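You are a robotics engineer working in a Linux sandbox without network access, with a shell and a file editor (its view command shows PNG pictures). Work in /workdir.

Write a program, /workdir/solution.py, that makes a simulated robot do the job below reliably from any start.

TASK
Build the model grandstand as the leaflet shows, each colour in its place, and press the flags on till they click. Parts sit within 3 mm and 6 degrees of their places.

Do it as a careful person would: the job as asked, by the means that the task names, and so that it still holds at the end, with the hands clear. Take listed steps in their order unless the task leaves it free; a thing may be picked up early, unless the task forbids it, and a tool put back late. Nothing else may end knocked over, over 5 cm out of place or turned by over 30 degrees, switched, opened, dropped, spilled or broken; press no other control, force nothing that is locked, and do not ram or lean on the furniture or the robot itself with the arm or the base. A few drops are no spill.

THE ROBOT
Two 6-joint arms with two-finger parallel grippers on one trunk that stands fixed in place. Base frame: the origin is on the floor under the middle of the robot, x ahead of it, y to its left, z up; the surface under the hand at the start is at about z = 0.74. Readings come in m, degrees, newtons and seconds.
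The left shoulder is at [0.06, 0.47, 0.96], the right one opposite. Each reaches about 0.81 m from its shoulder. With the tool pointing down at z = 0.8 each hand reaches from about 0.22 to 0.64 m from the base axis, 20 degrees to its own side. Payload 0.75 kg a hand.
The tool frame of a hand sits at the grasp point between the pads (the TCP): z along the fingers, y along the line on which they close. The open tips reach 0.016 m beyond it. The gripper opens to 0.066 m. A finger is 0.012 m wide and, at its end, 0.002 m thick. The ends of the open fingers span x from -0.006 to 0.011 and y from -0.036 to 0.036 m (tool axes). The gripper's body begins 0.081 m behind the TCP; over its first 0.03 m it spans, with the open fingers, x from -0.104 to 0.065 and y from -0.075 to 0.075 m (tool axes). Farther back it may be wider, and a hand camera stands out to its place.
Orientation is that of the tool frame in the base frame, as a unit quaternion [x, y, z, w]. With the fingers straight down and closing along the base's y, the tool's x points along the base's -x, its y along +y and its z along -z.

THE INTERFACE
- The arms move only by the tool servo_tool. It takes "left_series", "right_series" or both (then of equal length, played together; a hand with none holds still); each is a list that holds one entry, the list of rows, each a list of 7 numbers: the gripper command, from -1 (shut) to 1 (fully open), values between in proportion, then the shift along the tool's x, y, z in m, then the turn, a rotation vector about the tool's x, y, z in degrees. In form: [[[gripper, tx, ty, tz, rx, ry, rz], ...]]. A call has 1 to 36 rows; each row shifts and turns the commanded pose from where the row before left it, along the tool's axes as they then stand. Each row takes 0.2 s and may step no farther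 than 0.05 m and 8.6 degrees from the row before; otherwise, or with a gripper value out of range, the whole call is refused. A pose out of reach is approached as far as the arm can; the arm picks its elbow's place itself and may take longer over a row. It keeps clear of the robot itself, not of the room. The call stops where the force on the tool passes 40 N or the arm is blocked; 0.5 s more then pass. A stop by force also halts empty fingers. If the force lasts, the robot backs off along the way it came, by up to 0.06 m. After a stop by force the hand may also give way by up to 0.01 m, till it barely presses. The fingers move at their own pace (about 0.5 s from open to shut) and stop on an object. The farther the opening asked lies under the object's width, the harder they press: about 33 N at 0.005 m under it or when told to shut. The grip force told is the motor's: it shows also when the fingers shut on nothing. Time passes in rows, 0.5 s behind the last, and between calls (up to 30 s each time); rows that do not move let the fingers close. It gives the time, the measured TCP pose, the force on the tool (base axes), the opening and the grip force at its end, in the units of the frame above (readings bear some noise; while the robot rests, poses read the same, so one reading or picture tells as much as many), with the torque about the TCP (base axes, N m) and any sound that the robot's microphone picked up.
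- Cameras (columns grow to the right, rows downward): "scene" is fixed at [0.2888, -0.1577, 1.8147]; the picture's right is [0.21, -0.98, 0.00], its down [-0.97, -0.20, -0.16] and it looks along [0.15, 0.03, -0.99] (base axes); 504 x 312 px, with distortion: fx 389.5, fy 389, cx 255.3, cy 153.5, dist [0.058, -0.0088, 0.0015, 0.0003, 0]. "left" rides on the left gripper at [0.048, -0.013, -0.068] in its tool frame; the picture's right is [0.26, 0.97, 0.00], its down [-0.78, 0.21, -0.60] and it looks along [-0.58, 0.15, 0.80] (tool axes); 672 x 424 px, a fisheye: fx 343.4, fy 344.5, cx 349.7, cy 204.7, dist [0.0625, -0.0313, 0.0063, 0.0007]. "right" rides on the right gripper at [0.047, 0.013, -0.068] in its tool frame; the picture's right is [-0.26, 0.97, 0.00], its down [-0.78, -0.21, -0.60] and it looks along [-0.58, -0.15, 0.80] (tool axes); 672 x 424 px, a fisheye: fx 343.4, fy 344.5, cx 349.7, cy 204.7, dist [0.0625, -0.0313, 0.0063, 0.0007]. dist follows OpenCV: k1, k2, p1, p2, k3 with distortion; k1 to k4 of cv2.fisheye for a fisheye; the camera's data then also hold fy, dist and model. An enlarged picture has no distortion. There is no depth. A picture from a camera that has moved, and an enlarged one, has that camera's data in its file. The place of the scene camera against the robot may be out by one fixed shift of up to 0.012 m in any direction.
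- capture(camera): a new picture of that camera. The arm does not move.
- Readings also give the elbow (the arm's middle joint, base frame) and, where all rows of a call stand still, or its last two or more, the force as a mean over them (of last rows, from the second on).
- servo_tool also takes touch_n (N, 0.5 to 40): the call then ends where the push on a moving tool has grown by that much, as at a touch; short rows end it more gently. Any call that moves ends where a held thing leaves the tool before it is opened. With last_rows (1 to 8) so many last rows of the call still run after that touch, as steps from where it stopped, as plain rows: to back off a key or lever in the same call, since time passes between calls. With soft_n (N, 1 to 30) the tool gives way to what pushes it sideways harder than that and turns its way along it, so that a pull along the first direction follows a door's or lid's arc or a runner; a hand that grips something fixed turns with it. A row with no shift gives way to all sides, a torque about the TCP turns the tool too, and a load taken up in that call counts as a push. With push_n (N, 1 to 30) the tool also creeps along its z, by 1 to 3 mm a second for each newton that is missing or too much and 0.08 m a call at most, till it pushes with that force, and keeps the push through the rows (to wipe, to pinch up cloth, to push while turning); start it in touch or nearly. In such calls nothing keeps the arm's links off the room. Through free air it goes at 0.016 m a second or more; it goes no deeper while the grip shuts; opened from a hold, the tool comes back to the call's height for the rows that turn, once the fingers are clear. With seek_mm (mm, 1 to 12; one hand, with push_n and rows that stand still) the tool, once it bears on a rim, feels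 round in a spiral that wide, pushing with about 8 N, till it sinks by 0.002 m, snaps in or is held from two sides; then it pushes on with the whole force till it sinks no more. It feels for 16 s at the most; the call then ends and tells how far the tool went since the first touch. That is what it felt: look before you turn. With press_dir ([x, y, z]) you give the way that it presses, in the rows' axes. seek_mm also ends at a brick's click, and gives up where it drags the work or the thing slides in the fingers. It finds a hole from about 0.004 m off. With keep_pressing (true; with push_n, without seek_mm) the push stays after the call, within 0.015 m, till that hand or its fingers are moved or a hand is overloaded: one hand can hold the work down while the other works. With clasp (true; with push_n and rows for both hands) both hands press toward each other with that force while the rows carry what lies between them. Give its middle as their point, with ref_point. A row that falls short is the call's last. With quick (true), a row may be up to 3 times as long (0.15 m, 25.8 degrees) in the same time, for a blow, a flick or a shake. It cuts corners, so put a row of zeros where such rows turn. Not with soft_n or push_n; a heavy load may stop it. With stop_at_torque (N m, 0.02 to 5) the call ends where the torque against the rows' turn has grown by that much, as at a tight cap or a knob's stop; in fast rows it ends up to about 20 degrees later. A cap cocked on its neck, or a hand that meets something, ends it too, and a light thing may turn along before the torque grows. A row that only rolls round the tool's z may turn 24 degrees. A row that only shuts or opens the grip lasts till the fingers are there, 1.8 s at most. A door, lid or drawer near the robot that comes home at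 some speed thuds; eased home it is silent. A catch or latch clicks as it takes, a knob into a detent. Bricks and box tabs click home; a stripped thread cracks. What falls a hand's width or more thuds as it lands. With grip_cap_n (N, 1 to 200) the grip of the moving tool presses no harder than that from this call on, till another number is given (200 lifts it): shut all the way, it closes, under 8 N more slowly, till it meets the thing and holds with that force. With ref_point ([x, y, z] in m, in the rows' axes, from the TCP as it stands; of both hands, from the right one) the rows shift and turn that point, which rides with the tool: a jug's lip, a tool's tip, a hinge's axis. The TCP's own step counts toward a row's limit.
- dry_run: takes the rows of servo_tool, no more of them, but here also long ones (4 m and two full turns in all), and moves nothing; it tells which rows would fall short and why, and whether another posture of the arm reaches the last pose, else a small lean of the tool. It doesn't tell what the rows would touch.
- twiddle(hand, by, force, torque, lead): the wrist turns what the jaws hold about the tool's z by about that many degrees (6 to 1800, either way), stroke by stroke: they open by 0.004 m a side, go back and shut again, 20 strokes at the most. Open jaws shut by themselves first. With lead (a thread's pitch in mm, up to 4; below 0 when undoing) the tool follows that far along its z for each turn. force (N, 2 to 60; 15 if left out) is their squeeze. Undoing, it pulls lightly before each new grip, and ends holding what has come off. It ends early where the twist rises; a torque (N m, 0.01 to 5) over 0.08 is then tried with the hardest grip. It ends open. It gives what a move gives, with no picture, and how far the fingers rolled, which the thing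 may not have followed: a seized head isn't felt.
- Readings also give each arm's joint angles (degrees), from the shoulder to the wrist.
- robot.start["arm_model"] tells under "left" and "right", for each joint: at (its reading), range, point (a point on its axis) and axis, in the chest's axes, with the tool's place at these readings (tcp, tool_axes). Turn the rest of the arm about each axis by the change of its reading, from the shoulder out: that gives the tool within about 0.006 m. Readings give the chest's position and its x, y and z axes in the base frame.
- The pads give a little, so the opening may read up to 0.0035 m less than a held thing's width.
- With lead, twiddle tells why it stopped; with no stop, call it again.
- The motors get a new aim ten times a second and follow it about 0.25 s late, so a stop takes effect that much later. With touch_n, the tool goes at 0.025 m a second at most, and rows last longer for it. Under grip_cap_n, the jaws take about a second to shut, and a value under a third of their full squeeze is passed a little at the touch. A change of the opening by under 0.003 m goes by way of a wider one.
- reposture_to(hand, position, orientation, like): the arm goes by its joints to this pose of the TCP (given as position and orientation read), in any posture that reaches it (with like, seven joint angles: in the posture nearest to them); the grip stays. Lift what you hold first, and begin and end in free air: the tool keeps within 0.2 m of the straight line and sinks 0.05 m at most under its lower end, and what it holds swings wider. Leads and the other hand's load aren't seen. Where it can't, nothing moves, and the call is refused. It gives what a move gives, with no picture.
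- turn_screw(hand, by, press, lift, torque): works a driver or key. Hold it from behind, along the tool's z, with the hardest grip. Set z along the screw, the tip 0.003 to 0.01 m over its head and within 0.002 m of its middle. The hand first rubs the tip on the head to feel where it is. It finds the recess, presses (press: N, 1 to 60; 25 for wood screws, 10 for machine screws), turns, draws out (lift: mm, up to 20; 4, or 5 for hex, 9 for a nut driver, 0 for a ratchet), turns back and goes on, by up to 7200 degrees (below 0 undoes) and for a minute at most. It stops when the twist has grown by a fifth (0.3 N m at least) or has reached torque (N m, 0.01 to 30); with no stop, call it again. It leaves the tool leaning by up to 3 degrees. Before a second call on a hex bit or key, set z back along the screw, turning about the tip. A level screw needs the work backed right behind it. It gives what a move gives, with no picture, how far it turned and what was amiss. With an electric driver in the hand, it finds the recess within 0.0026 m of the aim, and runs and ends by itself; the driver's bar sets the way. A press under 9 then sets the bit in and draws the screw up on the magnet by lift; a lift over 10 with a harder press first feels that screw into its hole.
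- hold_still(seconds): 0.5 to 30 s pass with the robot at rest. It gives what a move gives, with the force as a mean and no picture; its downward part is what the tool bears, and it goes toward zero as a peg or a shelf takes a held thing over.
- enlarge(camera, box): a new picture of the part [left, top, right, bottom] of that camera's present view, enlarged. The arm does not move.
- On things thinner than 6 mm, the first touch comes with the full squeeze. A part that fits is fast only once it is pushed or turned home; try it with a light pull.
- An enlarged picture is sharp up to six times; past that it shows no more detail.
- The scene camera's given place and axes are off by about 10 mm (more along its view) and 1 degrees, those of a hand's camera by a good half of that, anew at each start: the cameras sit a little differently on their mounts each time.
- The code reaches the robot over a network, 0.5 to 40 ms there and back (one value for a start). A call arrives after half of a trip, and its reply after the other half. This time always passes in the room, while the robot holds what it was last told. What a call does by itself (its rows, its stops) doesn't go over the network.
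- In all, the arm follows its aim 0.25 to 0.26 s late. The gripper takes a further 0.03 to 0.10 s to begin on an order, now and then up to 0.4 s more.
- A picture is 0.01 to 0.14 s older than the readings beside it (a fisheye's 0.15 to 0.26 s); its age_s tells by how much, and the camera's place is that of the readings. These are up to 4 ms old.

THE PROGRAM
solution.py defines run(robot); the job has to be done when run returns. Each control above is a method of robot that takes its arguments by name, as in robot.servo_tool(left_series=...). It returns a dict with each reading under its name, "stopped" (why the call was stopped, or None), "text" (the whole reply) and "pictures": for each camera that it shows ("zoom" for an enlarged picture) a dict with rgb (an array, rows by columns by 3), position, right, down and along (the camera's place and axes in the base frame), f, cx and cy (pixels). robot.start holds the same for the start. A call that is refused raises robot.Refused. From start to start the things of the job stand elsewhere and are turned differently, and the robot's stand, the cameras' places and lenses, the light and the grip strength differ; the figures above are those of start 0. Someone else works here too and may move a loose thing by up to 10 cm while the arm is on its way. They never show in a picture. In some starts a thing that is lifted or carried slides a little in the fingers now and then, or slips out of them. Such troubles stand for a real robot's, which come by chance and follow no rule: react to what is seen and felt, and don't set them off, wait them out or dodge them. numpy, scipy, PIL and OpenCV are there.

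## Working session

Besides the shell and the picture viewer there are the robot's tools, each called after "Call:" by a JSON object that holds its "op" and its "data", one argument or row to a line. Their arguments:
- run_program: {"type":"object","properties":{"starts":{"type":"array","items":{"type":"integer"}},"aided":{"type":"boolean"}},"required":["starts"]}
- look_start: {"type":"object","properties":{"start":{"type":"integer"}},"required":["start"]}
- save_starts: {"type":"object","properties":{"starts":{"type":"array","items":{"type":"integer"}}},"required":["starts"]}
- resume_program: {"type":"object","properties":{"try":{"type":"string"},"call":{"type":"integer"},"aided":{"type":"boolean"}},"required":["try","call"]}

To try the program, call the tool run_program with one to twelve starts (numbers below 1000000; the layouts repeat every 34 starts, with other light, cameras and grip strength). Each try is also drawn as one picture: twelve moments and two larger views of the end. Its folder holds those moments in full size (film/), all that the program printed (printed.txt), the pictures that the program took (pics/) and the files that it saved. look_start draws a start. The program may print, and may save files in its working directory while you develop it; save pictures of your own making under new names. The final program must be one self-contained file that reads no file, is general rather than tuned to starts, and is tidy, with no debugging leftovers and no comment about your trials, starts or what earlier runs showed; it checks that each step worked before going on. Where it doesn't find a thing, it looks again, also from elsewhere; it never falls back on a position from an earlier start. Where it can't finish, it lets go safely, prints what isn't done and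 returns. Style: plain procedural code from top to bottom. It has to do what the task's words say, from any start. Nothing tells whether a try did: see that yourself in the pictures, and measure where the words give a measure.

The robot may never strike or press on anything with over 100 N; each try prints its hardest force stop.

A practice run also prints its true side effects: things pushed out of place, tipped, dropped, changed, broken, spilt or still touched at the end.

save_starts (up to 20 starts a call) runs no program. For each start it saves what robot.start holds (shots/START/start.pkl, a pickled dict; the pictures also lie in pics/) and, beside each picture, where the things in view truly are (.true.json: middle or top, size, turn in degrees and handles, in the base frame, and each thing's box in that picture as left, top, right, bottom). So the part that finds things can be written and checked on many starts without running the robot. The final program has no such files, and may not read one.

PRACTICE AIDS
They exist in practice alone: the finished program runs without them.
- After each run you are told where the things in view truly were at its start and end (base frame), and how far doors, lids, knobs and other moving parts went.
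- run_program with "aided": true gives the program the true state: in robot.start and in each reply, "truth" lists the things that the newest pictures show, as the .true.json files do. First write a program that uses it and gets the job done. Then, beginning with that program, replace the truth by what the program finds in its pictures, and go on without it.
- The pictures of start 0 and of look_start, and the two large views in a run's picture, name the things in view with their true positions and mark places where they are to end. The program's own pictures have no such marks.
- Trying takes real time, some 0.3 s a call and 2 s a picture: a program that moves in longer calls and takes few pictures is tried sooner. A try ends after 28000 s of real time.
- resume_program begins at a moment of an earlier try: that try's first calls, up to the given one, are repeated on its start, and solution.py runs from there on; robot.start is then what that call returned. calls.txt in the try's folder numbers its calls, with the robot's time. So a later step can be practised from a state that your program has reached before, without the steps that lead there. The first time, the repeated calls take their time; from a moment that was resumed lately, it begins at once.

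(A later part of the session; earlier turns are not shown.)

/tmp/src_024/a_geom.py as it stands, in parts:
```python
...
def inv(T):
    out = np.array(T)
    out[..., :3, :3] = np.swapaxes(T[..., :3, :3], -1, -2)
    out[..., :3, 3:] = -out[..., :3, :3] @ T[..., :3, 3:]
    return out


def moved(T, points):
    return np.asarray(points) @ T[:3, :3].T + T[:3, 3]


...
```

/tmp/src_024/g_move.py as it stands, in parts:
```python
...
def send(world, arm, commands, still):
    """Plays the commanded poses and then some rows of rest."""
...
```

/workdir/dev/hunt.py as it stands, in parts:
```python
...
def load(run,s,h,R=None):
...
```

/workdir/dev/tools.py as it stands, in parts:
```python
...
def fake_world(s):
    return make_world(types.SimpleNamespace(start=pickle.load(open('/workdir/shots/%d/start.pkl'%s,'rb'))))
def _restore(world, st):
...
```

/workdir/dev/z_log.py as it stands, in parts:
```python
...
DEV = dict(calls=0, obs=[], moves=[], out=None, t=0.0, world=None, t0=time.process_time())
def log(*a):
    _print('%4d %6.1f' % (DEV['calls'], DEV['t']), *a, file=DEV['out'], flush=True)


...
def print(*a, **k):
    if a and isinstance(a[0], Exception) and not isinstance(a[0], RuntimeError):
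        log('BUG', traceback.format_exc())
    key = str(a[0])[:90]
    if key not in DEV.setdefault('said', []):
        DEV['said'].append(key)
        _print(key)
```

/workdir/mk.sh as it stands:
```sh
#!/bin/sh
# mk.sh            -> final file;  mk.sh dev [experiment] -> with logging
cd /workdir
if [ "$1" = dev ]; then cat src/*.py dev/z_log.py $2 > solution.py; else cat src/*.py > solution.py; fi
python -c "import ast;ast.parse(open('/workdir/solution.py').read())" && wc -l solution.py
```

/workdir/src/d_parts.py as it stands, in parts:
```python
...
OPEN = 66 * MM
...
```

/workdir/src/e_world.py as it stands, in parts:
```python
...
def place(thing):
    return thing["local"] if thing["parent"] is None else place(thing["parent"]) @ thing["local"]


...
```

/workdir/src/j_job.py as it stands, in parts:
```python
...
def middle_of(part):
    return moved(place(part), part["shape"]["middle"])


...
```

```bash
cd /workdir; cat dev/z_log.py; cat dev/sm.sh; cat src/d_parts.py
```

```text
# ======== development logging
import pickle, time, traceback, os
_print = print
np.set_printoptions(precision=2, suppress=True, linewidth=200)
DEV = dict(calls=0, obs=[], moves=[], out=None, t=0.0, world=None, t0=time.process_time())


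def log(*a):
    _print('%4d %6.1f' % (DEV['calls'], DEV['t']), *a, file=DEV['out'], flush=True)


def tw(T):
    return twist_of(T) * np.r_[[1000] * 3, [57.3] * 3]


class Cap(Exception):
    pass


class Spy:
    def __init__(self, robot):
        self.robot, self.start = robot, robot.start
        self.Refused = robot.Refused

    def __getattr__(self, name):
        def call(**k):
            if DEV['calls'] > DEV.get('cap', 1350):
                raise Cap()
            r = getattr(self.robot, name)(**k)
            DEV['calls'] += 1
            DEV['t'] = r.get('t', DEV['t']) or DEV['t']
            for p in (r.get('pictures') or {}).values():
                p['index'] = DEV['calls']
            if name == 'servo_tool':
                n = [x for x in k if x.endswith('series')][0][:-7]
                DEV['moves'].append((DEV['calls'], n, len(k[n + '_series'][0]), r[n + '_position'], r[n + '_ft_force'], r[n + '_width'], r['text']))
                words = [l for l in r['text'].split('\n') if not l.startswith(('left_', 'right_', 't:', 'chest')) and 'allow a turn' not in l]
                if r['stopped'] or any(w in r['text'] for w in ('heard', 'short')):
                    log('REPLY', n, r['stopped'], ' | '.join(words)[:300])
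            return r
        return call


def state(world, full=False):
    keys = ('local', 'known', 'built', 'errors', 'lag', 'lag doubt', 'grip', 'width', 'joints', 'reading', 'command', 'white', 'gain', 'clicked', 'steps', 'goal', 'astray')
    idx = lambda t: None if t is None else [t is o for o in world['things']].index(True)
    out = [dict({k: (t[k].copy() if k == 'lag doubt' else t[k]) for k in keys if k in t and (full or k != 'gain')}, parent=idx(t['parent']), **({'held': idx(t['held'])} if 'held' in t else {})) for t in world['things']]
    return out, world['cov'].astype(np.float64 if full else np.float32) if full else None


def restore(world, st):
    for t, s in zip(world['things'], st[0]):
        t.update(s)
        for k in ('parent', 'held'):
            if k in s:
                t[k] = None if s[k] is None else world['things'][s[k]]
    if st[1] is not None:
        world['cov'] = st[1].astype(float)


def wrap(name, after=None, before=None):
    f = globals()[name]

    def g(*a, **k):
        if before: before(*a, **k)
        r = f(*a, **k)
        if after: after(r, *a, **k)
        return r
    globals()[name] = g


def _match(r, world, thing, pic, around=None):
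    d = tw(inv(place(thing)) @ r['pose'])
    log('  fit', pic.get('index'), 'LR'[pic['camera'] is world['arms'][1]['camera']], thing['name'], 'score %.2f n %d strain %.1f' % (r['score'], r['count'], r['strain']), 'd', d, 'sd', np.sqrt(np.diag(r['cov'])) * np.r_[[1000] * 3, [57.3] * 3])
    DEV['obs'].append(dict(index=pic.get('index'), arm=int(pic['camera'] is world['arms'][1]['camera']), thing=thing['name'], pose=r['pose'], prior=r['prior'], score=r['score'], state=state(world)))


def _pic(r, world, arm, *a, **k):
    DEV['obs'].append(dict(index=r.get('index'), arm=int(arm is world['arms'][1]), thing=None, state=state(world, DEV.get('full'))))


def _pin(r, world, pic, part, spot, reach):
    log('pin', pic['index'], part['name'], r, np.round(spot * 1000), tw(part['local']) if r else '')
    DEV['obs'].append(dict(index=pic['index'], pin=part['name'], spot=spot, ok=r, thing=None, state=state(world)))


wrap('match', _match)
wrap('take_picture', _pic)
wrap('pin_down', _pin)
wrap('make_world', lambda r, robot: DEV.update(world=r))
wrap('observe_fingers', lambda r, world, arm, pic: log('fingers', arm['name'], r, arm['camera']['local'][:3, 3] * 1000))
_run = globals().get('run')


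def finish():
    pickle.dump(DEV.get('drives'), open('drives.pkl', 'wb'))
    pickle.dump((DEV['obs'], DEV['moves'], state(DEV['world'], True), {k: v for k, v in DEV['start'].items()}), open('data.pkl', 'wb'))
    log('cpu %.0f' % (time.process_time() - DEV['t0']))


def run(robot):
    DEV['out'] = open('log.txt', 'w'); DEV['full'] = True
    DEV['start'] = {k: ({c: {a: b for a, b in p.items()} for c, p in v.items()} if k == 'pictures' else v) for k, v in robot.start.items()}
    try:
        globals().get('experiment', _run)(Spy(robot))
    except Exception:
        _print(traceback.format_exc()[-200:])
        log(traceback.format_exc())
    finish()


def _step(r, world, part, good, kinds=None):
    if 'grasp' not in r:
        return log('PLAN', part['name'], 'NONE')
    g = r['grasp']
    z = (place(part) @ g['G'])[:3, 2]
    log('PLAN', part['name'], r['arm']['name'], '%.1f' % r['cost'], 'pad', moved(g['G'], PAD) * 1000, 'w %.1f' % (g['width'] * 1000), 'tilt %d az %d' % (np.degrees(np.arccos(-z[2])), np.degrees(np.arctan2(z[1], z[0]))), r['kind'], '' if r['kind'] == 'build' else np.round(tw(r['spot'])), 'SLANT' if g['width'] != g['narrow'] else '')


def _off(r, part, goal):
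    log('   off', part['name'], tw(inv(goal) @ inv(place(part['support'])) @ place(part)))


def _drive(r, world, arm, Ts, free=True):
    DEV.setdefault('drives', []).append(dict(call=DEV['calls'], arm=arm['name'], q0=DEV['q0'], path=readings_for(arm, Ts), cmd=joints_for(arm, arm['command'])[0], q=arm['joints'], lag=DEV['lag0'], free=free, held=arm['held'] and arm['held']['name'], F=r[arm['name'] + '_ft_force'], M=r[arm['name'] + '_ft_torque']))
    log('   drive', arm['name'][0], len(Ts), 'free' if free else 'CONTACT', 'miss', (place(arm['hand'])[:3, 3] - Ts[-1][:3, 3]) * 1000, '%.2f' % norm(turn_of(inv(Ts[-1]) @ place(arm['hand']))), 'F', np.array(r[arm['name'] + '_ft_force']), 'w %.1f' % (arm['width'] * 1000))


def snap(world, part):
    DEV['obs'].append(dict(index=DEV['calls'], step=part['name'], thing=None, pin=None, state=state(world, True), grasps=[a.get('grasp') for a in world['arms']]))
    log('STEP', part['name'])


wrap('plan', _step)
wrap('off_goal', _off)
wrap('drive', _drive, lambda world, arm, *a, **k: DEV.update(q0=arm['joints'], lag0=arm['lag']))
wrap('next_step', None, snap)
wrap('set_fingers', lambda r, world, arm, width: log('   fingers', arm['name'][0], '%.1f -> %.1f' % (width * 1000, arm['width'] * 1000)))
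wrap('shows_paint', lambda r, world, pic, part: r or log('   NO PAINT', part['name']))
wrap('need', None, lambda c, t: c or log('TROUBLE', t))
wrap('hunt', lambda r, world, part, c: log('HUNT', part['name'], r, tw(part['local']) if r else ''), lambda world, part, c: log('hunting', part['name'], c * 1000))
wrap('review', None, lambda world: log('REVIEW'))
wrap('put_aside', None, lambda world, arm: log('ASIDE'))
wrap('confirm', lambda r, world, arms, part, goal: r or log('NOT CONFIRMED', part['name']))


def print(*a, **k):
    if a and isinstance(a[0], Exception) and not isinstance(a[0], RuntimeError):
        log('BUG', traceback.format_exc())
    key = str(a[0])[:90]
    if key not in DEV.setdefault('said', []):
        DEV['said'].append(key)
        _print(key)
#!/bin/sh
# sm.sh RUN : summary of troubles
for d in /workdir/runs/$(printf %03d $1)_start*; do echo "== ${d##*/} $(tail -1 $d/log.txt) $(grep -c 'heard: snap' $d/log.txt) snaps"; grep "TROUBLE\|REPLY\|HUNT\|BUG\|ASIDE\|NOT CONF\|Error\|SLANT\|NONE${P:+\|PLAN.*\(rest\|park\|hand\)}" $d/log.txt | grep -v 'None heard: snap' | sed 's/  */ /g; s/\[ /[/g; s/ \]/]/g' | cut -c1-${W:-130} | awk '{k=$3$4$5$6$7$8; if(c[k]++<2) print}' | head -${N:-14}; done


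# ---------------------------------------------------------------- the gripper (mm, tool axes)

PAD = np.array([3.2, 0, 12]) * MM
GAP = 4 * MM
OPEN = 66 * MM


@functools.cache
def gripper():
    """The shut gripper in pieces: each with its solid, the side to which it opens and the step of its skin."""
    pieces = []
    for side in (-1, 1):
        sections = [(z, xs, side * np.array(ys)) for z, xs, ys in (
            (16, (-1.7, 8.2), (0, 1.8)), (-2, (-8.2, 11.9), (1.7, 9.7)),
            (-38, (-21, 19), (5.2, 25.5)), (-75, (-27, 19.5), (8, 28.5)))]
        pieces += [(loft(*sections[k:k + 2]), side, step) for k, step in enumerate((4, 9, 14))]
        pieces.append((solid([(20 + 8.8 * np.cos(a), side * y, -50 + 8.8 * np.sin(a))
                              for a in np.arange(6) * np.pi / 3 for y in (6, 26)]), side, 14))
    body = (box((-34, 27), (-77, 77), (-100, -73)), box((27, 62), (-28, 28), (-115, -70)),
            box((-105, -34), (-30, 30), (-145, -81)), box((-38, 38), (-42, 42), (-240, -100)))
    return pieces + [(piece, 0, step) for piece, step in zip(body, (22, 22, 24, 34))]


@functools.cache
def gripper_skin():
    """For each piece of the shut gripper: points on it, the side to which it opens and the room that it needs."""
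    return [(skin_of(piece, step * MM), side, (0.4 * step - 1.2) * MM) for piece, side, step in gripper()]


def finger_tips(width):
    """The outline of the finger tips, by which a camera finds its place on the hand."""
    half = width / 2 / MM
    model = make_model([loft((16, (-1.7, 8.2), side * (half + np.array([0, 1.8]))),
                             (-20, (-14.5, 15.4), side * (half + np.array([3.5, 17.6])))) for side in (-1, 1)])
    keep = model["at"][:, 2] > -16 * MM
    model = {key: value if key == "solids" else value[keep] for key, value in model.items()}
    return dict(model, crease=np.zeros(keep.sum(), bool), black=True)


# ---------------------------------------------------------------- the kit (mm; x to the back, y to the left)

TABLE_TOP = 0.74
MAT, TABLE = -17.7, -23.7
SLOTS = (-80, 0, 80)
CORNERS = ((53, 113), (-53, 113), (53, -113), (-53, -113))
FRAME_STANDS = ((75, -180), (75, -232), (75, -284))
POST_STANDS = ((45, -345), (100, -345), (45, -397), (100, -397))
WALL_STAND = (-20, -290)
BOARD_STANDS = ((-82, -355), (-82, -220))
SINK = 12


def kit_shape():
    """The mat with the stands of the parts; the origin is where the middle of the base plate's top is at first."""
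    stands = [(at, 45.3, 9.4, 7.4) for at in FRAME_STANDS] + [(at, 11.3, 11.3, 13.5) for at in POST_STANDS]
    stands += [(WALL_STAND, 8.3, 103.5, 19.5)] + [(at, 8.4, 52.4, 7.4) for at in BOARD_STANDS]
    solids = [box((-193, 133), (-428, 428), (TABLE, MAT - 0.15))]
    solids += [column(*at, [(z, half_x, half_y) for z in (MAT, MAT + height)]) for at, half_x, half_y, height in stands]
    pegs = [column(-145, y, [(MAT, 4, 4), (MAT + 9, 4, 4)]) for y in (-324, -384)]
    return dict(make_model(solids), bulk=solids + pegs, paints=["mat"] * len(solids + pegs))


def plate_shape():
    solids = [box((-66, 66), (-126, 126), (MAT, 0))]
    marks = [edge for y in SLOTS for edge in rim(0, y, 0, 39.2, 3.2)] + rim(53, 0, 0, 2.2, 97.2)
    marks += [edge for y in (-51, 51) for edge in rim(-53, y, 0, 2.2, 46.2)]
    marks += [edge for x, y in CORNERS for edge in rim(x, y, 0, 5.2, 5.2)]
    return dict(make_model(solids, marks), bulk=solids, paints=["white"])


def room_solids():
    """The table and the wall at its right end, around the kit's origin."""
    return [box((-225, 480), (-600, 600), (TABLE - 40, TABLE)), box((-900, 900), (-800, -603), (-100, 900))]


def leaflet_shape():
    """The sheet, with x up its face, and the dark picture in its corner; its bulk takes in its stand."""
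    return dict(make_model([box((0, 297), (-210, 210), (-3, 0))], 3 * rim(45, -125.5, 0, 34, 66.5)),
                bulk=[box((-10, 305), (-218, 218), (-130, 8))], paints=["any"])


def rests_of(solids, middle):
    """The poses in which a body can lie on the plane z = 0, with its middle over the origin."""
    weight = np.average([s["middle"] for s in solids], 0, [ConvexHull(s["corners"]).volume for s in solids])
    hull, rests = ConvexHull(np.concatenate([s["corners"] for s in solids])), []
    heights = -hull.equations @ np.r_[weight, 1]
    for k in np.argsort(heights):
        down = hull.equations[k, :3]
        stable = (hull.equations @ np.r_[weight + heights[k] * down, 1]).max() < 0.02 * MM
        if stable and heights[k] < 3 * heights.min() + 3 * MM and all(down @ T[2, :3] > -0.9 for T in rests):
            R = Rotation.align_vectors([-UP], [down])[0].as_matrix()
            rests.append(poses(R, np.r_[-(R @ middle)[:2], -hull.equations[k, 3]]))
    return rests


def part_shape(solids, marks, bulk, pinches, hold, sink, turns=(0,), stands=False):
    """A part: its edges; its bulk, as solids with their paints; its pinches, as (xs, ys, zs, axis that the
    fingers close along, turn about z, cost); the best place to hold it with the distances that matter; how deep
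    it sinks into its place; the turns about z that leave it the same; and whether it stands by itself."""
    shape = dict(make_model(solids, marks), bulk=[s for s, _ in bulk], paints=[paint for _, paint in bulk],
                 pinches=pinches, hold=np.array(hold) * MM, sink=sink * MM, turns=turns, stands=stands)
    corners = np.concatenate([s["corners"] for s in shape["bulk"]])
    middle = (corners.min(0) + corners.max(0)) / 2
    radius = np.linalg.norm(corners - middle, axis=1).max()
    skin = np.concatenate([skin_of(s, 3 * MM + radius / 12) for s in shape["bulk"]])
    return dict(shape, corners=corners, middle=middle, radius=radius, frail=radius < 0.04, skin=skin, rests=rests_of(shape["bulk"], middle),
                feet=corners[corners[:, 2] < 0.1 * MM], scatter=scattered(shape["bulk"], 160),
                levers=np.linalg.norm(np.cross((corners - middle)[:, None], np.eye(3)), axis=-1).max(0))


def panel_shape(half_length, height):
    faces = (-2, 2), (-half_length, half_length)
    panel = column(0, 0, [(0, 1, half_length - 1), (1.7, 2, half_length), (height, 2, half_length)])
    pinches = [(*faces, (SINK + 2, height), 0, 0, 0)] + [((-6, 6), faces[1], (0, height), 2, 0, 3)] * (height < 55)
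    return part_shape([panel], [], [(box(*faces, (0, height)), "own")], pinches, ((0, 0, height - 12), (50, 40, 25)), SINK)


def frame_shape():
    steps = ((-39, 28), (-13, 45), (13, 62))
    solids = [column(0, 0, [(0, 37.8, 1.8), (1.7, 39, 3), (28, 39, 3)]),
              box((-13, 39), (-3, 3), (28, 45)), box((13, 39), (-3, 3), (45, 62))]
    solids += [column(x + 13, 0, [(z, 4, 3), (z + 4.6, 4, 3), (z + 7, 2.4, 1.4)]) for x, z in steps]
    bulk = [(box((x, x + 26), (-3, 3), (0, z)), "own") for x, z in steps]
    bulk += [(box((x + 9, x + 17), (-3, 3), (z, z + 7)), "own") for x, z in steps]
    pinches = [((x, 39), (-3, 3), (SINK + 2, z), 1, 0, 0) for x, z in steps]
    pinches += [((x + 7, x + 19), (-6.5, 6.5), (0, z + 7), 2, 0, 4) for x, z in steps[:2]]
    pinches += [((-13, 39), (-6.5, 6.5), (28, 45), 0, 0, 4), ((13, 39), (-6.5, 6.5), (45, 62), 0, 0, 4)]
    return part_shape(solids, [], bulk, pinches, ((0, 0, 28), (25, 25, 25)), SINK)


def row_shape(peg):
    plank = (-12, 12), (-100, 100), (0, 9)
    solids = [box(*plank), column(0, peg, [(9, 2.5, 2.5), (14.2, 2.5, 2.5), (16, 1.3, 1.3)])]
    solids += [pebble((8.9, 11.9), (y - 9, y + 9), (7.7, 19), 1) for y in range(-90, 100, 20)]
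    marks = [edge for y in SLOTS for edge in rim(0, y, 9, 4.45, 3.45) + rim(0, y, 0, 4.45, 3.45, -UP)]
    bulk = [(box(*plank), "own"), (box((9, 12), (-99, 99), (9, 19)), "own"),
            (box((-2.5, 2.5), (peg - 2.5, peg + 2.5), (9, 16)), "own")]
    return part_shape(solids, marks, bulk, [((-12, 12), (-72, 72), (1, 12), 0, 0, 0)], ((0, 0, 5.5), (50, 35, 3)), 7, stands=True)


def figure_shape():
    hips, torso = ((-6, 6), (-6.9, 6.9), (0, 8.3)), ((-4.5, 5.5), (-7.5, 7.5), (7.6, 21.1))
    head = [(24.5 + 4.2 * np.sin(a), 4.2 * np.cos(a)) for a in np.radians((-60, -20, 15, 50, 80))]
    solids = [pebble(*hips, 1.3), pebble(*torso, 2.4), lathe(0, 0, head, 12), box((-6.4, -2), (-2.9, 2.9), (25.4, 26.1))]
    for side in (-1, 1):
        solids.append(pebble((-12, -4), (0.6 * side, 6.5 * side), (0.2, 5.6), 1.8))
        solids.append(rounded([(0, 6.4 * side, 18), (-7, 5 * side, 7.6)], 1.9))
    bulk = [(box(*hips), "navy"), (box((-12, -6), (-6.5, 6.5), (0, 5.6)), "navy"), (box(*torso), "own"),
            (lathe(0, 0, [(21.1, 3), (24.3, 4), (27.8, 2.5)], 6), "own")]
    pinches = [(*torso, 1, 0, 0), (*torso, 0, 0, 0.5), (*hips, 1, 0, 0.5)]
    pinches += [((-4, 4), (-8.2, 8.2), torso[2], 1, turn, 3 + abs(turn) / 20) for turn in (-45, -30, -15, 15, 30, 45)]
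    return part_shape(solids, [], bulk, pinches, ((0.5, 0, 13.5), (8, 8, 8)), 7, stands=True)


def post_shape():
    solids = [column(0, 0, [(0, 3.8, 3.8), (1.8, 5, 5), (112, 5, 5)]),
              column(0, 0, [(112, 3, 3), (116.5, 3, 3), (121, 1.15, 1.15)])]
    shaft = (-5, 5), (-5, 5), (30, 112)
    bulk = [(box((-5, 5), (-5, 5), (0, 112)), "own"), (box((-3, 3), (-3, 3), (112, 121)), "own")]
    pinches = [(*shaft, 0, 0, 0), (*shaft, 1, 0, 0)]
    return part_shape(solids, [], bulk, pinches, ((0, 0, 85), (5, 5, 60)), SINK, (0, 90, 180, 270))


def roof_shape():
    plate, sign = box((-63, 63), (-124, 124), (0, 4)), ((-8, 8), (-48, 48), (4, 26))
    pins = [lathe(0, y, [(4, 2.5), (11.3, 2.5), (13.1, 1.3)], 12) for y in (-81, 81)]
    marks = [edge for x, y in CORNERS for edge in rim(x, y, 4, 3.5, 3.5) + rim(x, y, 0, 3.5, 3.5, -UP)]
    bulk = [(plate, "own"), (box(*sign), "white")] + [(column(0, y, [(4, 2.5, 2.5), (13, 2.5, 2.5)]), "own") for y in (-81, 81)]
    return part_shape([plate, box(*sign)] + pins, marks, bulk, [(*sign, 0, 0, 0)], ((0, 0, 12), (20, 20, 15)), 9, (0, 180), True)


def flag_shape():
    cloth = box((-0.6, 0.6), (-25.6, -1.6), (37, 53))
    solids = [lathe(0, 0, [(0, 6.5), (12.9, 6.5)], 16), lathe(0, 0, [(12.9, 1.65), (54, 1.65)], 8), cloth]
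    bulk = [(column(0, 0, [(0, 6.4, 6.4), (13, 6.4, 6.4)]), "own"), (box((-1.5, 1.5), (-1.5, 1.5), (13, 54)), "own"), (cloth, "own")]
    pinches = [((-6.5, 6.5), (-6.5, 6.5), (0, 13), 0, turn, 0) for turn in (0, 90)]
    return part_shape(solids, [], bulk, pinches, ((0, 0, 7), (4, 4, 6)), 9, stands=True)
```

```bash
cd /workdir; ls shots | tr '\n' ' '; cat > dev/mkdrop.py <<'EOF'
import pickle,sys,numpy as np
table=eval(sys.argv[1]); out={}
for s,v in table.items():
    st=pickle.load(open('/workdir/shots/%d/start.pkl'%s,'rb')); out[tuple(np.round(st['left_position']+st['right_position'] if isinstance(st['left_position'],list) else np.r_[st['left_position'],st['right_position']],4).tolist())]=v
open('/workdir/dev/x_drop.py','w').write('''

DROPS = %r
DEV['cap'] = %s
_carry, _drive2 = carry, drive


def carry(world, arm, T):
    st = DEV['start']; key = np.r_[st['left_position'], st['right_position']]
    todo = DEV.setdefault('todo', next((dict(v) for k, v in DROPS.items() if np.abs(np.array(k) - key).max() < 0.002), {}))
    k = [arm['held'] is p for p in world['parts']].index(True)
    DEV['drop'] = todo.pop(k, None)
    try:
        _carry(world, arm, T)
    finally:
        DEV['drop'] = None


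def drive(world, arm, Ts, free=True):
    share = DEV.get('drop')
    if share is None or not arm['held'] or len(Ts) < 3:
        return _drive2(world, arm, Ts, free)
    DEV['drop'], n = None, max(1, int(share * len(Ts)))
    _drive2(world, arm, Ts[:n], free)
    log('TROUBLE INJECTED', arm['held']['name'], moved(inv(place(world['kit'])), middle_of(arm['held'])) * 1000)
    arm['grip'] = float(2 * (arm['width'] + 0.008) / OPEN - 1)
    send(world, arm, [], 3)
    arm['grip'] = -1.0
    return _drive2(world, arm, Ts[n:], free)
'''%(out,sys.argv[2]))
print(out)
EOF
python dev/mkdrop.py "{1:{1:.5,13:.5},2:{3:.6,17:.5},7:{6:.5,16:.5},8:{9:.4,18:.8},10:{10:.6,8:.85},11:{12:.8,5:.3},12:{0:.8,11:.3},15:{7:.2,15:.2},16:{4:.85,16:.15}}" 1500; grep -h "slipped" runs/0{1[5-9],2[0-5]}_*/log.txt | head -20; for d in runs/0{1[5-9],2[0-5]}_*; do grep -B4 "slipped" $d/log.txt | cut -c1-150 | sed "s|^|${d##*/} |" | head -12; done | head -70
```

```text
0 1 10 11 12 13 14 15 16 17 18 19 2 3 4 5 6 7 8 9 {(0.3506, 0.0296, 0.959, 0.31, -0.3936, 1.0368): {1: 0.5, 13: 0.5}, (0.3477, 0.0505, 0.9842, 0.3381, -0.2455, 1.0563): {3: 0.6, 17: 0.5}, (0.2866, 0.032, 1.0422, 0.375, -0.3773, 1.0432): {6: 0.5, 16: 0.5}, (0.2843, -0.037, 0.9585, 0.3551, -0.388, 1.0084): {9: 0.4, 18: 0.8}, (0.2879, 0.0021, 1.041, 0.3665, -0.3794, 1.0033): {10: 0.6, 8: 0.85}, (0.3499, 0.0334, 0.9588, 0.3533, -0.363, 1.0698): {12: 0.8, 5: 0.3}, (0.2865, -0.0208, 0.9588, 0.302, -0.3301, 0.9948): {0: 0.8, 11: 0.3}, (0.3521, 0.0044, 0.9895, 0.342, -0.3892, 1.0652): {7: 0.2, 15: 0.2}, (0.3514, 0.0042, 0.9585, 0.3581, -0.3443, 1.0106): {4: 0.85, 16: 0.15}}
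```

```bash
cd /workdir; for f in runs/*/log.txt; do grep -H "TROUBLE.*\(slip\|stopped\)\|REPLY.*\(left\|fell\|slip\|thud\)" $f | grep -v snap | cut -c1-220 | head -3; done | sed 's/runs\///; s/log.txt//' | tail -20; ./mk.sh dev dev/x_drop.py
```

```text
021_start9/:  60  100.2 REPLY right stopped in row 8 (right hand): the held thing left the tool; the commanded pose is now the measured one right joints allow a turn about the tool's z of: [320.0, -30.0] | st
021_start9/:  60  100.2 TROUBLE RuntimeError: the right arm was stopped: stopped in row 8 (right hand): the held thing left the tool; the commanded pose is now the measured one
023_start0/: 780 1233.4 REPLY right None heard: thud
023_start4/: 375  589.9 REPLY right stopped in row 19 (right hand): the held thing left the tool; the commanded pose is now the measured one heard: thud | stopped in row 19 (right hand): the held thing left t
023_start4/: 375  589.9 TROUBLE the right arm was stopped: stopped in row 19 (right hand): the held thing left the tool; the commanded pose is now the measured one
023_start5/: 163  248.4 REPLY left stopped in row 7 (left hand): the held thing left the tool; the commanded pose is now the measured one stopped in row 7 (left hand): the held thing left the tool; the comman
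023_start5/: 163  248.4 TROUBLE the left arm was stopped: stopped in row 7 (left hand): the held thing left the tool; the commanded pose is now the measured one
2543 solution.py
```

Call:
{"op": "run_program", "data": {
  "starts": [1,2,7,8,10,11,12,15,16,17,18,19]
}}

```text
start 1: the program ran to its end; ended at 2982 s after 1501 calls; force stops 0; side effects: stand post1 is still touched; picture: runs/026_start1/film.png
truly, at the start (base frame, m): stepped frame middle [0.495, -0.255, 0.78], turned -90.0 degrees; stepped frame middle [0.495, -0.307, 0.78], turned -90.0 degrees; stepped frame middle [0.495, -0.359, 0.78], turned -90.0 degrees; seat row middle [0.316, 0.205, 0.755], turned -90.0 degrees; spectator figure middle [0.451, -0.591, 0.754], turned 69.0 degrees; seat row middle [0.262, 0.205, 0.755], turned -90.0 degrees; spectator figure middle [0.282, -0.032, 0.76], turned 131.0 degrees; seat row middle [0.37, 0.205, 0.755], turned -90.0 degrees; spectator figure middle [0.288, 0.001, 0.76], turned 94.0 degrees; wall panel middle [0.4, -0.365, 0.796], turned -90.0 degrees; advert board middle [0.338, -0.43, 0.762], turned -90.0 degrees; advert board middle [0.338, -0.295, 0.762], turned -90.0 degrees; roof post middle [0.465, -0.42, 0.806], turned -90.0 degrees; roof post middle [0.465, -0.472, 0.806], turned -90.0 degrees; roof post middle [0.52, -0.42, 0.806], turned -90.0 degrees; roof post middle [0.52, -0.472, 0.806], turned -90.0 degrees
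truly, at the end (base frame, m): stepped frame middle [0.423, 0.005, 0.786], turned -89.0 degrees; stepped frame middle [0.495, -0.161, 0.766], turned 0.0 degrees; stepped frame middle [0.424, -0.155, 0.786], turned -89.0 degrees; seat row middle [0.317, 0.205, 0.755], turned -90.0 degrees; spectator figure middle [0.451, -0.591, 0.754], turned 69.0 degrees; seat row middle [0.263, 0.205, 0.755], turned -90.0 degrees; spectator figure middle [0.284, -0.032, 0.76], turned 132.0 degrees; seat row middle [0.371, 0.205, 0.755], turned -90.0 degrees; spectator figure middle [0.29, 0.002, 0.76], turned 94.0 degrees; wall panel middle [0.479, -0.074, 0.802], turned -90.0 degrees; advert board middle [0.37, -0.024, 0.768], turned -90.0 degrees; advert board middle [0.371, -0.126, 0.768], turned -90.0 degrees; roof post middle [0.476, 0.039, 0.812], turned 90.0 degrees; roof post middle [0.474, -0.203, 0.841], turned -90.0 degrees; roof post middle [0.37, 0.038, 0.812], turned 91.0 degrees; roof post middle [0.372, -0.188, 0.812], turned 90.0 degrees
a part has slipped from the fingers
the middle frame is not to be seen
the right frame doesn't go in
the wall doesn't go in
the front left post doesn't go in
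the back right post doesn't go in
no hand can bring the middle frame to its place
the back right post doesn't sit right
 "solution.py", line 1180, in send
    reply = world["robot"].servo_tool(**{arm["name"] + "_series": [rows[first:first + 36]]})
  File "solution.py", line 2389, in call
    raise Cap()
<run_path>.Cap

start 2: the simulator could not run this start; take another

start 7: the simulator could not run this start; take another

start 8: the program ran to its end; ended at 1561 s after 822 calls; force stops 0; side effects: none; picture: runs/026_start8/film.png
truly, at the start (base frame, m): stepped frame middle [0.545, -0.205, 0.78], turned -90.0 degrees; stepped frame middle [0.545, -0.257, 0.78], turned -90.0 degrees; stepped frame middle [0.545, -0.309, 0.78], turned -90.0 degrees; seat row middle [0.366, 0.255, 0.755], turned -90.0 degrees; spectator figure middle [0.287, -0.467, 0.754], turned -6.0 degrees; seat row middle [0.284, 0.142, 0.755], turned -76.0 degrees; spectator figure middle [0.343, -0.337, 0.76], turned -118.0 degrees; seat row middle [0.42, 0.255, 0.755], turned -90.0 degrees; spectator figure middle [0.439, -0.497, 0.754], turned 10.0 degrees; wall panel middle [0.45, -0.315, 0.796], turned -90.0 degrees; advert board middle [0.388, -0.38, 0.762], turned -90.0 degrees; advert board middle [0.388, -0.245, 0.762], turned -90.0 degrees; roof post middle [0.515, -0.37, 0.806], turned -90.0 degrees; roof post middle [0.515, -0.422, 0.806], turned -90.0 degrees; roof post middle [0.57, -0.37, 0.806], turned -90.0 degrees; roof post middle [0.57, -0.422, 0.806], turned -90.0 degrees
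truly, at the end (base frame, m): stepped frame middle [0.47, 0.055, 0.786], turned -90.0 degrees; stepped frame middle [0.47, -0.025, 0.786], turned -90.0 degrees; stepped frame middle [0.47, -0.105, 0.786], turned -90.0 degrees; seat row middle [0.445, -0.025, 0.789], turned -90.0 degrees; spectator figure middle [0.442, -0.065, 0.803], turned -90.0 degrees; seat row middle [0.471, -0.025, 0.806], turned -90.0 degrees; spectator figure middle [0.468, 0.016, 0.82], turned -89.0 degrees; seat row middle [0.497, -0.025, 0.823], turned -90.0 degrees; spectator figure middle [0.494, -0.045, 0.837], turned -90.0 degrees; wall panel middle [0.441, -0.269, 0.768], turned -90.0 degrees; advert board middle [0.417, 0.026, 0.768], turned -90.0 degrees; advert board middle [0.417, -0.076, 0.768], turned -90.0 degrees; roof post middle [0.523, 0.088, 0.812], turned -89.0 degrees; roof post middle [0.523, -0.138, 0.812], turned -90.0 degrees; roof post middle [0.417, 0.088, 0.812], turned 90.0 degrees; roof post middle [0.417, -0.138, 0.812], turned -180.0 degrees
the blue row is no longer where it was
a part has slipped from the fingers
the wall is not to be seen
not done: the wall is not in its place
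not done: the roof is not in its place
not done: the left flag is not in its place
not done: the right flag is not in its place

start 10: the program ran to its end; ended at 1697 s after 945 calls; force stops 0; side effects: none; picture: runs/026_start10/film.png
truly, at the start (base frame, m): stepped frame middle [0.545, -0.205, 0.78], turned -90.0 degrees; stepped frame middle [0.545, -0.257, 0.78], turned -90.0 degrees; stepped frame middle [0.545, -0.309, 0.78], turned -90.0 degrees; seat row middle [0.366, 0.255, 0.755], turned -90.0 degrees; spectator figure middle [0.31, -0.48, 0.749], turned 162.0 degrees; seat row middle [0.303, 0.172, 0.755], turned 79.0 degrees; spectator figure middle [0.483, -0.514, 0.754], turned 64.0 degrees; seat row middle [0.42, 0.255, 0.755], turned -90.0 degrees; spectator figure middle [0.295, -0.067, 0.76], turned -180.0 degrees; wall panel middle [0.45, -0.315, 0.796], turned -90.0 degrees; advert board middle [0.388, -0.38, 0.762], turned -90.0 degrees; advert board middle [0.388, -0.245, 0.762], turned -90.0 degrees; roof post middle [0.515, -0.37, 0.806], turned -90.0 degrees; roof post middle [0.515, -0.422, 0.806], turned -90.0 degrees; roof post middle [0.57, -0.37, 0.806], turned -90.0 degrees; roof post middle [0.57, -0.422, 0.806], turned -90.0 degrees
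truly, at the end (base frame, m): stepped frame middle [0.471, 0.055, 0.786], turned -90.0 degrees; stepped frame middle [0.47, -0.025, 0.786], turned -90.0 degrees; stepped frame middle [0.47, -0.105, 0.786], turned -90.0 degrees; seat row middle [0.445, -0.025, 0.789], turned -90.0 degrees; spectator figure middle [0.442, -0.065, 0.803], turned -90.0 degrees; seat row middle [0.471, -0.025, 0.806], turned -90.0 degrees; spectator figure middle [0.468, 0.014, 0.82], turned -91.0 degrees; seat row middle [0.496, -0.025, 0.823], turned -90.0 degrees; spectator figure middle [0.493, -0.045, 0.837], turned -90.0 degrees; wall panel middle [0.523, -0.025, 0.802], turned -90.0 degrees; advert board middle [0.417, 0.026, 0.768], turned -90.0 degrees; advert board middle [0.417, -0.076, 0.768], turned -90.0 degrees; roof post middle [0.523, 0.088, 0.812], turned -180.0 degrees; roof post middle [0.523, -0.138, 0.812], turned 0.0 degrees; roof post middle [0.417, 0.088, 0.812], turned -90.0 degrees; roof post middle [0.417, -0.138, 0.812], turned -90.0 degrees
a part has slipped from the fingers

start 11: the simulator could not run this start; take another

start 12: the program ran to its end; ended at 1949 s after 1021 calls; force stops 0; side effects: none; picture: runs/026_start12/film.png
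truly, at the start (base frame, m): stepped frame middle [0.545, -0.255, 0.78], turned -90.0 degrees; stepped frame middle [0.545, -0.307, 0.78], turned -90.0 degrees; stepped frame middle [0.545, -0.359, 0.78], turned -90.0 degrees; seat row middle [0.364, 0.278, 0.755], turned 95.0 degrees; spectator figure middle [0.419, -0.545, 0.754], turned 92.0 degrees; seat row middle [0.312, 0.205, 0.755], turned -90.0 degrees; spectator figure middle [0.349, -0.029, 0.76], turned -7.0 degrees; seat row middle [0.422, 0.239, 0.755], turned -86.0 degrees; spectator figure middle [0.276, -0.171, 0.76], turned -50.0 degrees; wall panel middle [0.45, -0.365, 0.796], turned -90.0 degrees; advert board middle [0.388, -0.43, 0.762], turned -90.0 degrees; advert board middle [0.388, -0.295, 0.762], turned -90.0 degrees; roof post middle [0.515, -0.42, 0.806], turned -90.0 degrees; roof post middle [0.515, -0.472, 0.806], turned -90.0 degrees; roof post middle [0.57, -0.42, 0.806], turned -90.0 degrees; roof post middle [0.57, -0.472, 0.806], turned -90.0 degrees
truly, at the end (base frame, m): stepped frame middle [0.471, -0.154, 0.786], turned -90.0 degrees; seat row middle [0.445, -0.074, 0.789], turned -90.0 degrees; spectator figure middle [0.443, -0.114, 0.803], turned -90.0 degrees; seat row middle [0.471, -0.074, 0.806], turned -90.0 degrees; spectator figure middle [0.467, -0.034, 0.82], turned -89.0 degrees; seat row middle [0.497, -0.074, 0.823], turned -90.0 degrees; spectator figure middle [0.494, -0.094, 0.837], turned -90.0 degrees; wall panel middle [0.524, -0.074, 0.802], turned -90.0 degrees; advert board middle [0.418, -0.023, 0.768], turned -90.0 degrees; advert board middle [0.418, -0.125, 0.768], turned -90.0 degrees; roof post middle [0.524, 0.039, 0.812], turned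 90.0 degrees; roof post middle [0.524, -0.187, 0.812], turned 0.0 degrees; roof post middle [0.418, 0.039, 0.812], turned 90.0 degrees; roof post middle [0.418, -0.187, 0.812], turned -180.0 degrees; grandstand roof middle [0.471, -0.074, 0.877], turned -90.0 degrees; chequered flag middle [0.471, -0.165, 0.895], turned -90.0 degrees
a part has slipped from the fingers
the left arm was stopped: stopped in row 8 (left hand): the held thing left the tool; the 
the white row is no longer where it was
the right arm was stopped: stopped in row 8 (right hand): the held thing left the tool; th
the wall is not to be seen

start 15: the program ran to its end; ended at 1921 s after 1002 calls; force stops 0; side effects: none; picture: runs/026_start15/film.png
truly, at the start (base frame, m): stepped frame middle [0.545, -0.205, 0.78], turned -90.0 degrees; stepped frame middle [0.545, -0.257, 0.78], turned -90.0 degrees; stepped frame middle [0.545, -0.309, 0.78], turned -90.0 degrees; seat row middle [0.366, 0.255, 0.755], turned -90.0 degrees; spectator figure middle [0.287, -0.512, 0.754], turned -164.0 degrees; seat row middle [0.293, 0.085, 0.755], turned -90.0 degrees; spectator figure middle [0.256, -0.087, 0.754], turned 51.0 degrees; seat row middle [0.438, 0.237, 0.755], turned 89.0 degrees; wall panel middle [0.45, -0.315, 0.796], turned -90.0 degrees; advert board middle [0.388, -0.38, 0.762], turned -90.0 degrees; advert board middle [0.388, -0.245, 0.762], turned -90.0 degrees; roof post middle [0.515, -0.37, 0.806], turned -90.0 degrees; roof post middle [0.515, -0.422, 0.806], turned -90.0 degrees; roof post middle [0.57, -0.37, 0.806], turned -90.0 degrees; roof post middle [0.57, -0.422, 0.806], turned -90.0 degrees; grandstand roof middle [0.603, 0.283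, 0.759], turned -172.0 degrees
truly, at the end (base frame, m): stepped frame middle [0.47, 0.056, 0.786], turned -90.0 degrees; stepped frame middle [0.47, -0.024, 0.786], turned -90.0 degrees; stepped frame middle [0.47, -0.104, 0.786], turned -90.0 degrees; seat row middle [0.444, -0.023, 0.789], turned -90.0 degrees; spectator figure middle [0.441, -0.063, 0.803], turned -90.0 degrees; seat row middle [0.47, -0.024, 0.806], turned -90.0 degrees; spectator figure middle [0.221, 0.04, 0.051], turned -29.0 degrees; seat row middle [0.495, -0.024, 0.823], turned -90.0 degrees; spectator figure middle [0.492, -0.044, 0.837], turned -90.0 degrees; wall panel middle [0.523, -0.024, 0.802], turned -90.0 degrees; advert board middle [0.417, 0.027, 0.768], turned -90.0 degrees; advert board middle [0.417, -0.075, 0.768], turned -90.0 degrees; roof post middle [0.523, 0.089, 0.812], turned -91.0 degrees; roof post middle [0.523, -0.137, 0.812], turned -1.0 degrees; roof post middle [0.417, 0.089, 0.812], turned 90.0 degrees; roof post middle [0.417, -0.137, 0.812], turned 180.0 degrees
the red row is no longer where it was
a part has slipped from the fingers
the green figure is not to be seen
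the front right post doesn't go in
not done: the green figure is not in its place
not done: the roof is not in its place
not done: the left flag is not in its place
not done: the right flag is not in its place

start 16: the program ran to its end; ended at 1667 s after 950 calls; force stops 0; side effects: none; picture: runs/026_start16/film.png
truly, at the start (base frame, m): stepped frame middle [0.545, -0.205, 0.78], turned -90.0 degrees; stepped frame middle [0.545, -0.257, 0.78], turned -90.0 degrees; stepped frame middle [0.545, -0.309, 0.78], turned -90.0 degrees; seat row middle [0.331, 0.04, 0.755], turned -87.0 degrees; spectator figure middle [0.634, -0.246, 0.754], turned -153.0 degrees; seat row middle [0.312, 0.3, 0.755], turned -76.0 degrees; spectator figure middle [0.489, -0.543, 0.754], turned -164.0 degrees; seat row middle [0.42, 0.255, 0.755], turned -90.0 degrees; spectator figure middle [0.286, -0.316, 0.76], turned -111.0 degrees; wall panel middle [0.45, -0.315, 0.796], turned -90.0 degrees; advert board middle [0.388, -0.38, 0.762], turned -90.0 degrees; advert board middle [0.388, -0.245, 0.762], turned -90.0 degrees; roof post middle [0.515, -0.37, 0.806], turned -90.0 degrees; roof post middle [0.515, -0.422, 0.806], turned -90.0 degrees; roof post middle [0.57, -0.37, 0.806], turned -90.0 degrees; roof post middle [0.57, -0.422, 0.806], turned -90.0 degrees
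truly, at the end (base frame, m): stepped frame middle [0.472, 0.057, 0.786], turned -90.0 degrees; stepped frame middle [0.472, -0.023, 0.786], turned -90.0 degrees; stepped frame middle [0.472, -0.103, 0.786], turned -90.0 degrees; seat row middle [0.447, -0.023, 0.789], turned -90.0 degrees; spectator figure middle [0.444, -0.063, 0.803], turned -91.0 degrees; seat row middle [0.473, -0.024, 0.806], turned -90.0 degrees; spectator figure middle [0.47, 0.017, 0.82], turned -89.0 degrees; seat row middle [0.498, -0.024, 0.823], turned -90.0 degrees; spectator figure middle [0.496, -0.044, 0.837], turned -90.0 degrees; wall panel middle [0.525, -0.023, 0.802], turned -90.0 degrees; advert board middle [0.419, 0.028, 0.768], turned -90.0 degrees; advert board middle [0.419, -0.074, 0.768], turned -90.0 degrees; roof post middle [0.525, 0.09, 0.812], turned 90.0 degrees; roof post middle [0.525, -0.136, 0.812], turned 0.0 degrees; roof post middle [0.419, 0.09, 0.812], turned 90.0 degrees; roof post middle [0.419, -0.136, 0.812], turned -90.0 degrees
a part has slipped from the fingers

start 17: the simulator could not run this start; take another

start 18: the program ran to its end; ended at 1764 s after 955 calls; force stops 0; side effects: none; picture: runs/026_start18/film.png
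truly, at the start (base frame, m): stepped frame middle [0.545, -0.205, 0.78], turned -90.0 degrees; stepped frame middle [0.545, -0.257, 0.78], turned -90.0 degrees; stepped frame middle [0.545, -0.309, 0.78], turned -90.0 degrees; seat row middle [0.366, 0.255, 0.755], turned -90.0 degrees; spectator figure middle [0.345, -0.181, 0.76], turned -17.0 degrees; seat row middle [0.308, 0.277, 0.755], turned 81.0 degrees; spectator figure middle [0.381, -0.524, 0.754], turned 43.0 degrees; seat row middle [0.414, 0.309, 0.755], turned 91.0 degrees; spectator figure middle [0.281, 0.02, 0.76], turned -65.0 degrees; wall panel middle [0.45, -0.315, 0.796], turned -90.0 degrees; advert board middle [0.388, -0.38, 0.762], turned -90.0 degrees; advert board middle [0.388, -0.245, 0.762], turned -90.0 degrees; roof post middle [0.515, -0.37, 0.806], turned -90.0 degrees; roof post middle [0.515, -0.422, 0.806], turned -90.0 degrees; roof post middle [0.57, -0.37, 0.806], turned -90.0 degrees; roof post middle [0.57, -0.422, 0.806], turned -90.0 degrees
truly, at the end (base frame, m): stepped frame middle [0.47, 0.056, 0.786], turned -90.0 degrees; stepped frame middle [0.47, -0.024, 0.786], turned -90.0 degrees; stepped frame middle [0.47, -0.104, 0.786], turned -90.0 degrees; seat row middle [0.445, -0.024, 0.789], turned -90.0 degrees; spectator figure middle [0.442, -0.064, 0.803], turned -90.0 degrees; seat row middle [0.47, -0.025, 0.806], turned -90.0 degrees; seat row middle [0.497, -0.024, 0.823], turned -90.0 degrees; wall panel middle [0.525, -0.024, 0.802], turned -90.0 degrees; advert board middle [0.417, 0.027, 0.768], turned -90.0 degrees; advert board middle [0.417, -0.075, 0.768], turned -90.0 degrees; roof post middle [0.522, 0.089, 0.812], turned -180.0 degrees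; roof post middle [0.523, -0.137, 0.812], turned 0.0 degrees; roof post middle [0.416, 0.088, 0.812], turned 90.0 degrees; roof post middle [0.417, -0.138, 0.812], turned -90.0 degrees; grandstand roof middle [0.47, -0.024, 0.877], turned -90.0 degrees; chequered flag middle [0.469, 0.047, 0.895], turned -90.0 degrees
the wall is not to be seen
not done: the wall is not in its place

start 19: the program ran to its end; ended at 1757 s after 1002 calls; force stops 0; side effects: none; picture: runs/026_start19/film.png
truly, at the start (base frame, m): stepped frame middle [0.545, -0.205, 0.78], turned -90.0 degrees; stepped frame middle [0.545, -0.257, 0.78], turned -90.0 degrees; stepped frame middle [0.545, -0.309, 0.78], turned -90.0 degrees; seat row middle [0.366, 0.255, 0.755], turned -90.0 degrees; spectator figure middle [0.318, -0.107, 0.76], turned 85.0 degrees; seat row middle [0.274, 0.331, 0.755], turned -98.0 degrees; spectator figure middle [0.294, -0.355, 0.76], turned 126.0 degrees; seat row middle [0.42, 0.255, 0.755], turned -90.0 degrees; spectator figure middle [0.378, -0.006, 0.76], turned 52.0 degrees; wall panel middle [0.45, -0.315, 0.796], turned -90.0 degrees; advert board middle [0.388, -0.38, 0.762], turned -90.0 degrees; advert board middle [0.388, -0.245, 0.762], turned -90.0 degrees; roof post middle [0.515, -0.37, 0.806], turned -90.0 degrees; roof post middle [0.515, -0.422, 0.806], turned -90.0 degrees; roof post middle [0.57, -0.37, 0.806], turned -90.0 degrees; roof post middle [0.57, -0.422, 0.806], turned -90.0 degrees
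truly, at the end (base frame, m): stepped frame middle [0.471, 0.055, 0.786], turned -89.0 degrees; stepped frame middle [0.473, -0.025, 0.786], turned -89.0 degrees; stepped frame middle [0.474, -0.104, 0.786], turned -89.0 degrees; seat row middle [0.447, -0.025, 0.789], turned -89.0 degrees; spectator figure middle [0.445, -0.065, 0.803], turned -89.0 degrees; seat row middle [0.473, -0.024, 0.806], turned -89.0 degrees; spectator figure middle [0.47, 0.016, 0.82], turned -89.0 degrees; seat row middle [0.499, -0.024, 0.823], turned -89.0 degrees; spectator figure middle [0.496, -0.043, 0.837], turned -89.0 degrees; wall panel middle [0.526, -0.023, 0.802], turned -89.0 degrees; advert board middle [0.419, 0.026, 0.768], turned -89.0 degrees; advert board middle [0.421, -0.076, 0.768], turned -89.0 degrees; roof post middle [0.523, 0.089, 0.812], turned -179.0 degrees; roof post middle [0.528, -0.136, 0.812], turned 1.0 degrees; roof post middle [0.417, 0.087, 0.812], turned 91.0 degrees; roof post middle [0.422, -0.138, 0.812], turned -89.0 degrees
the red row is no longer where it was
the red row has shifted in the fingers
```

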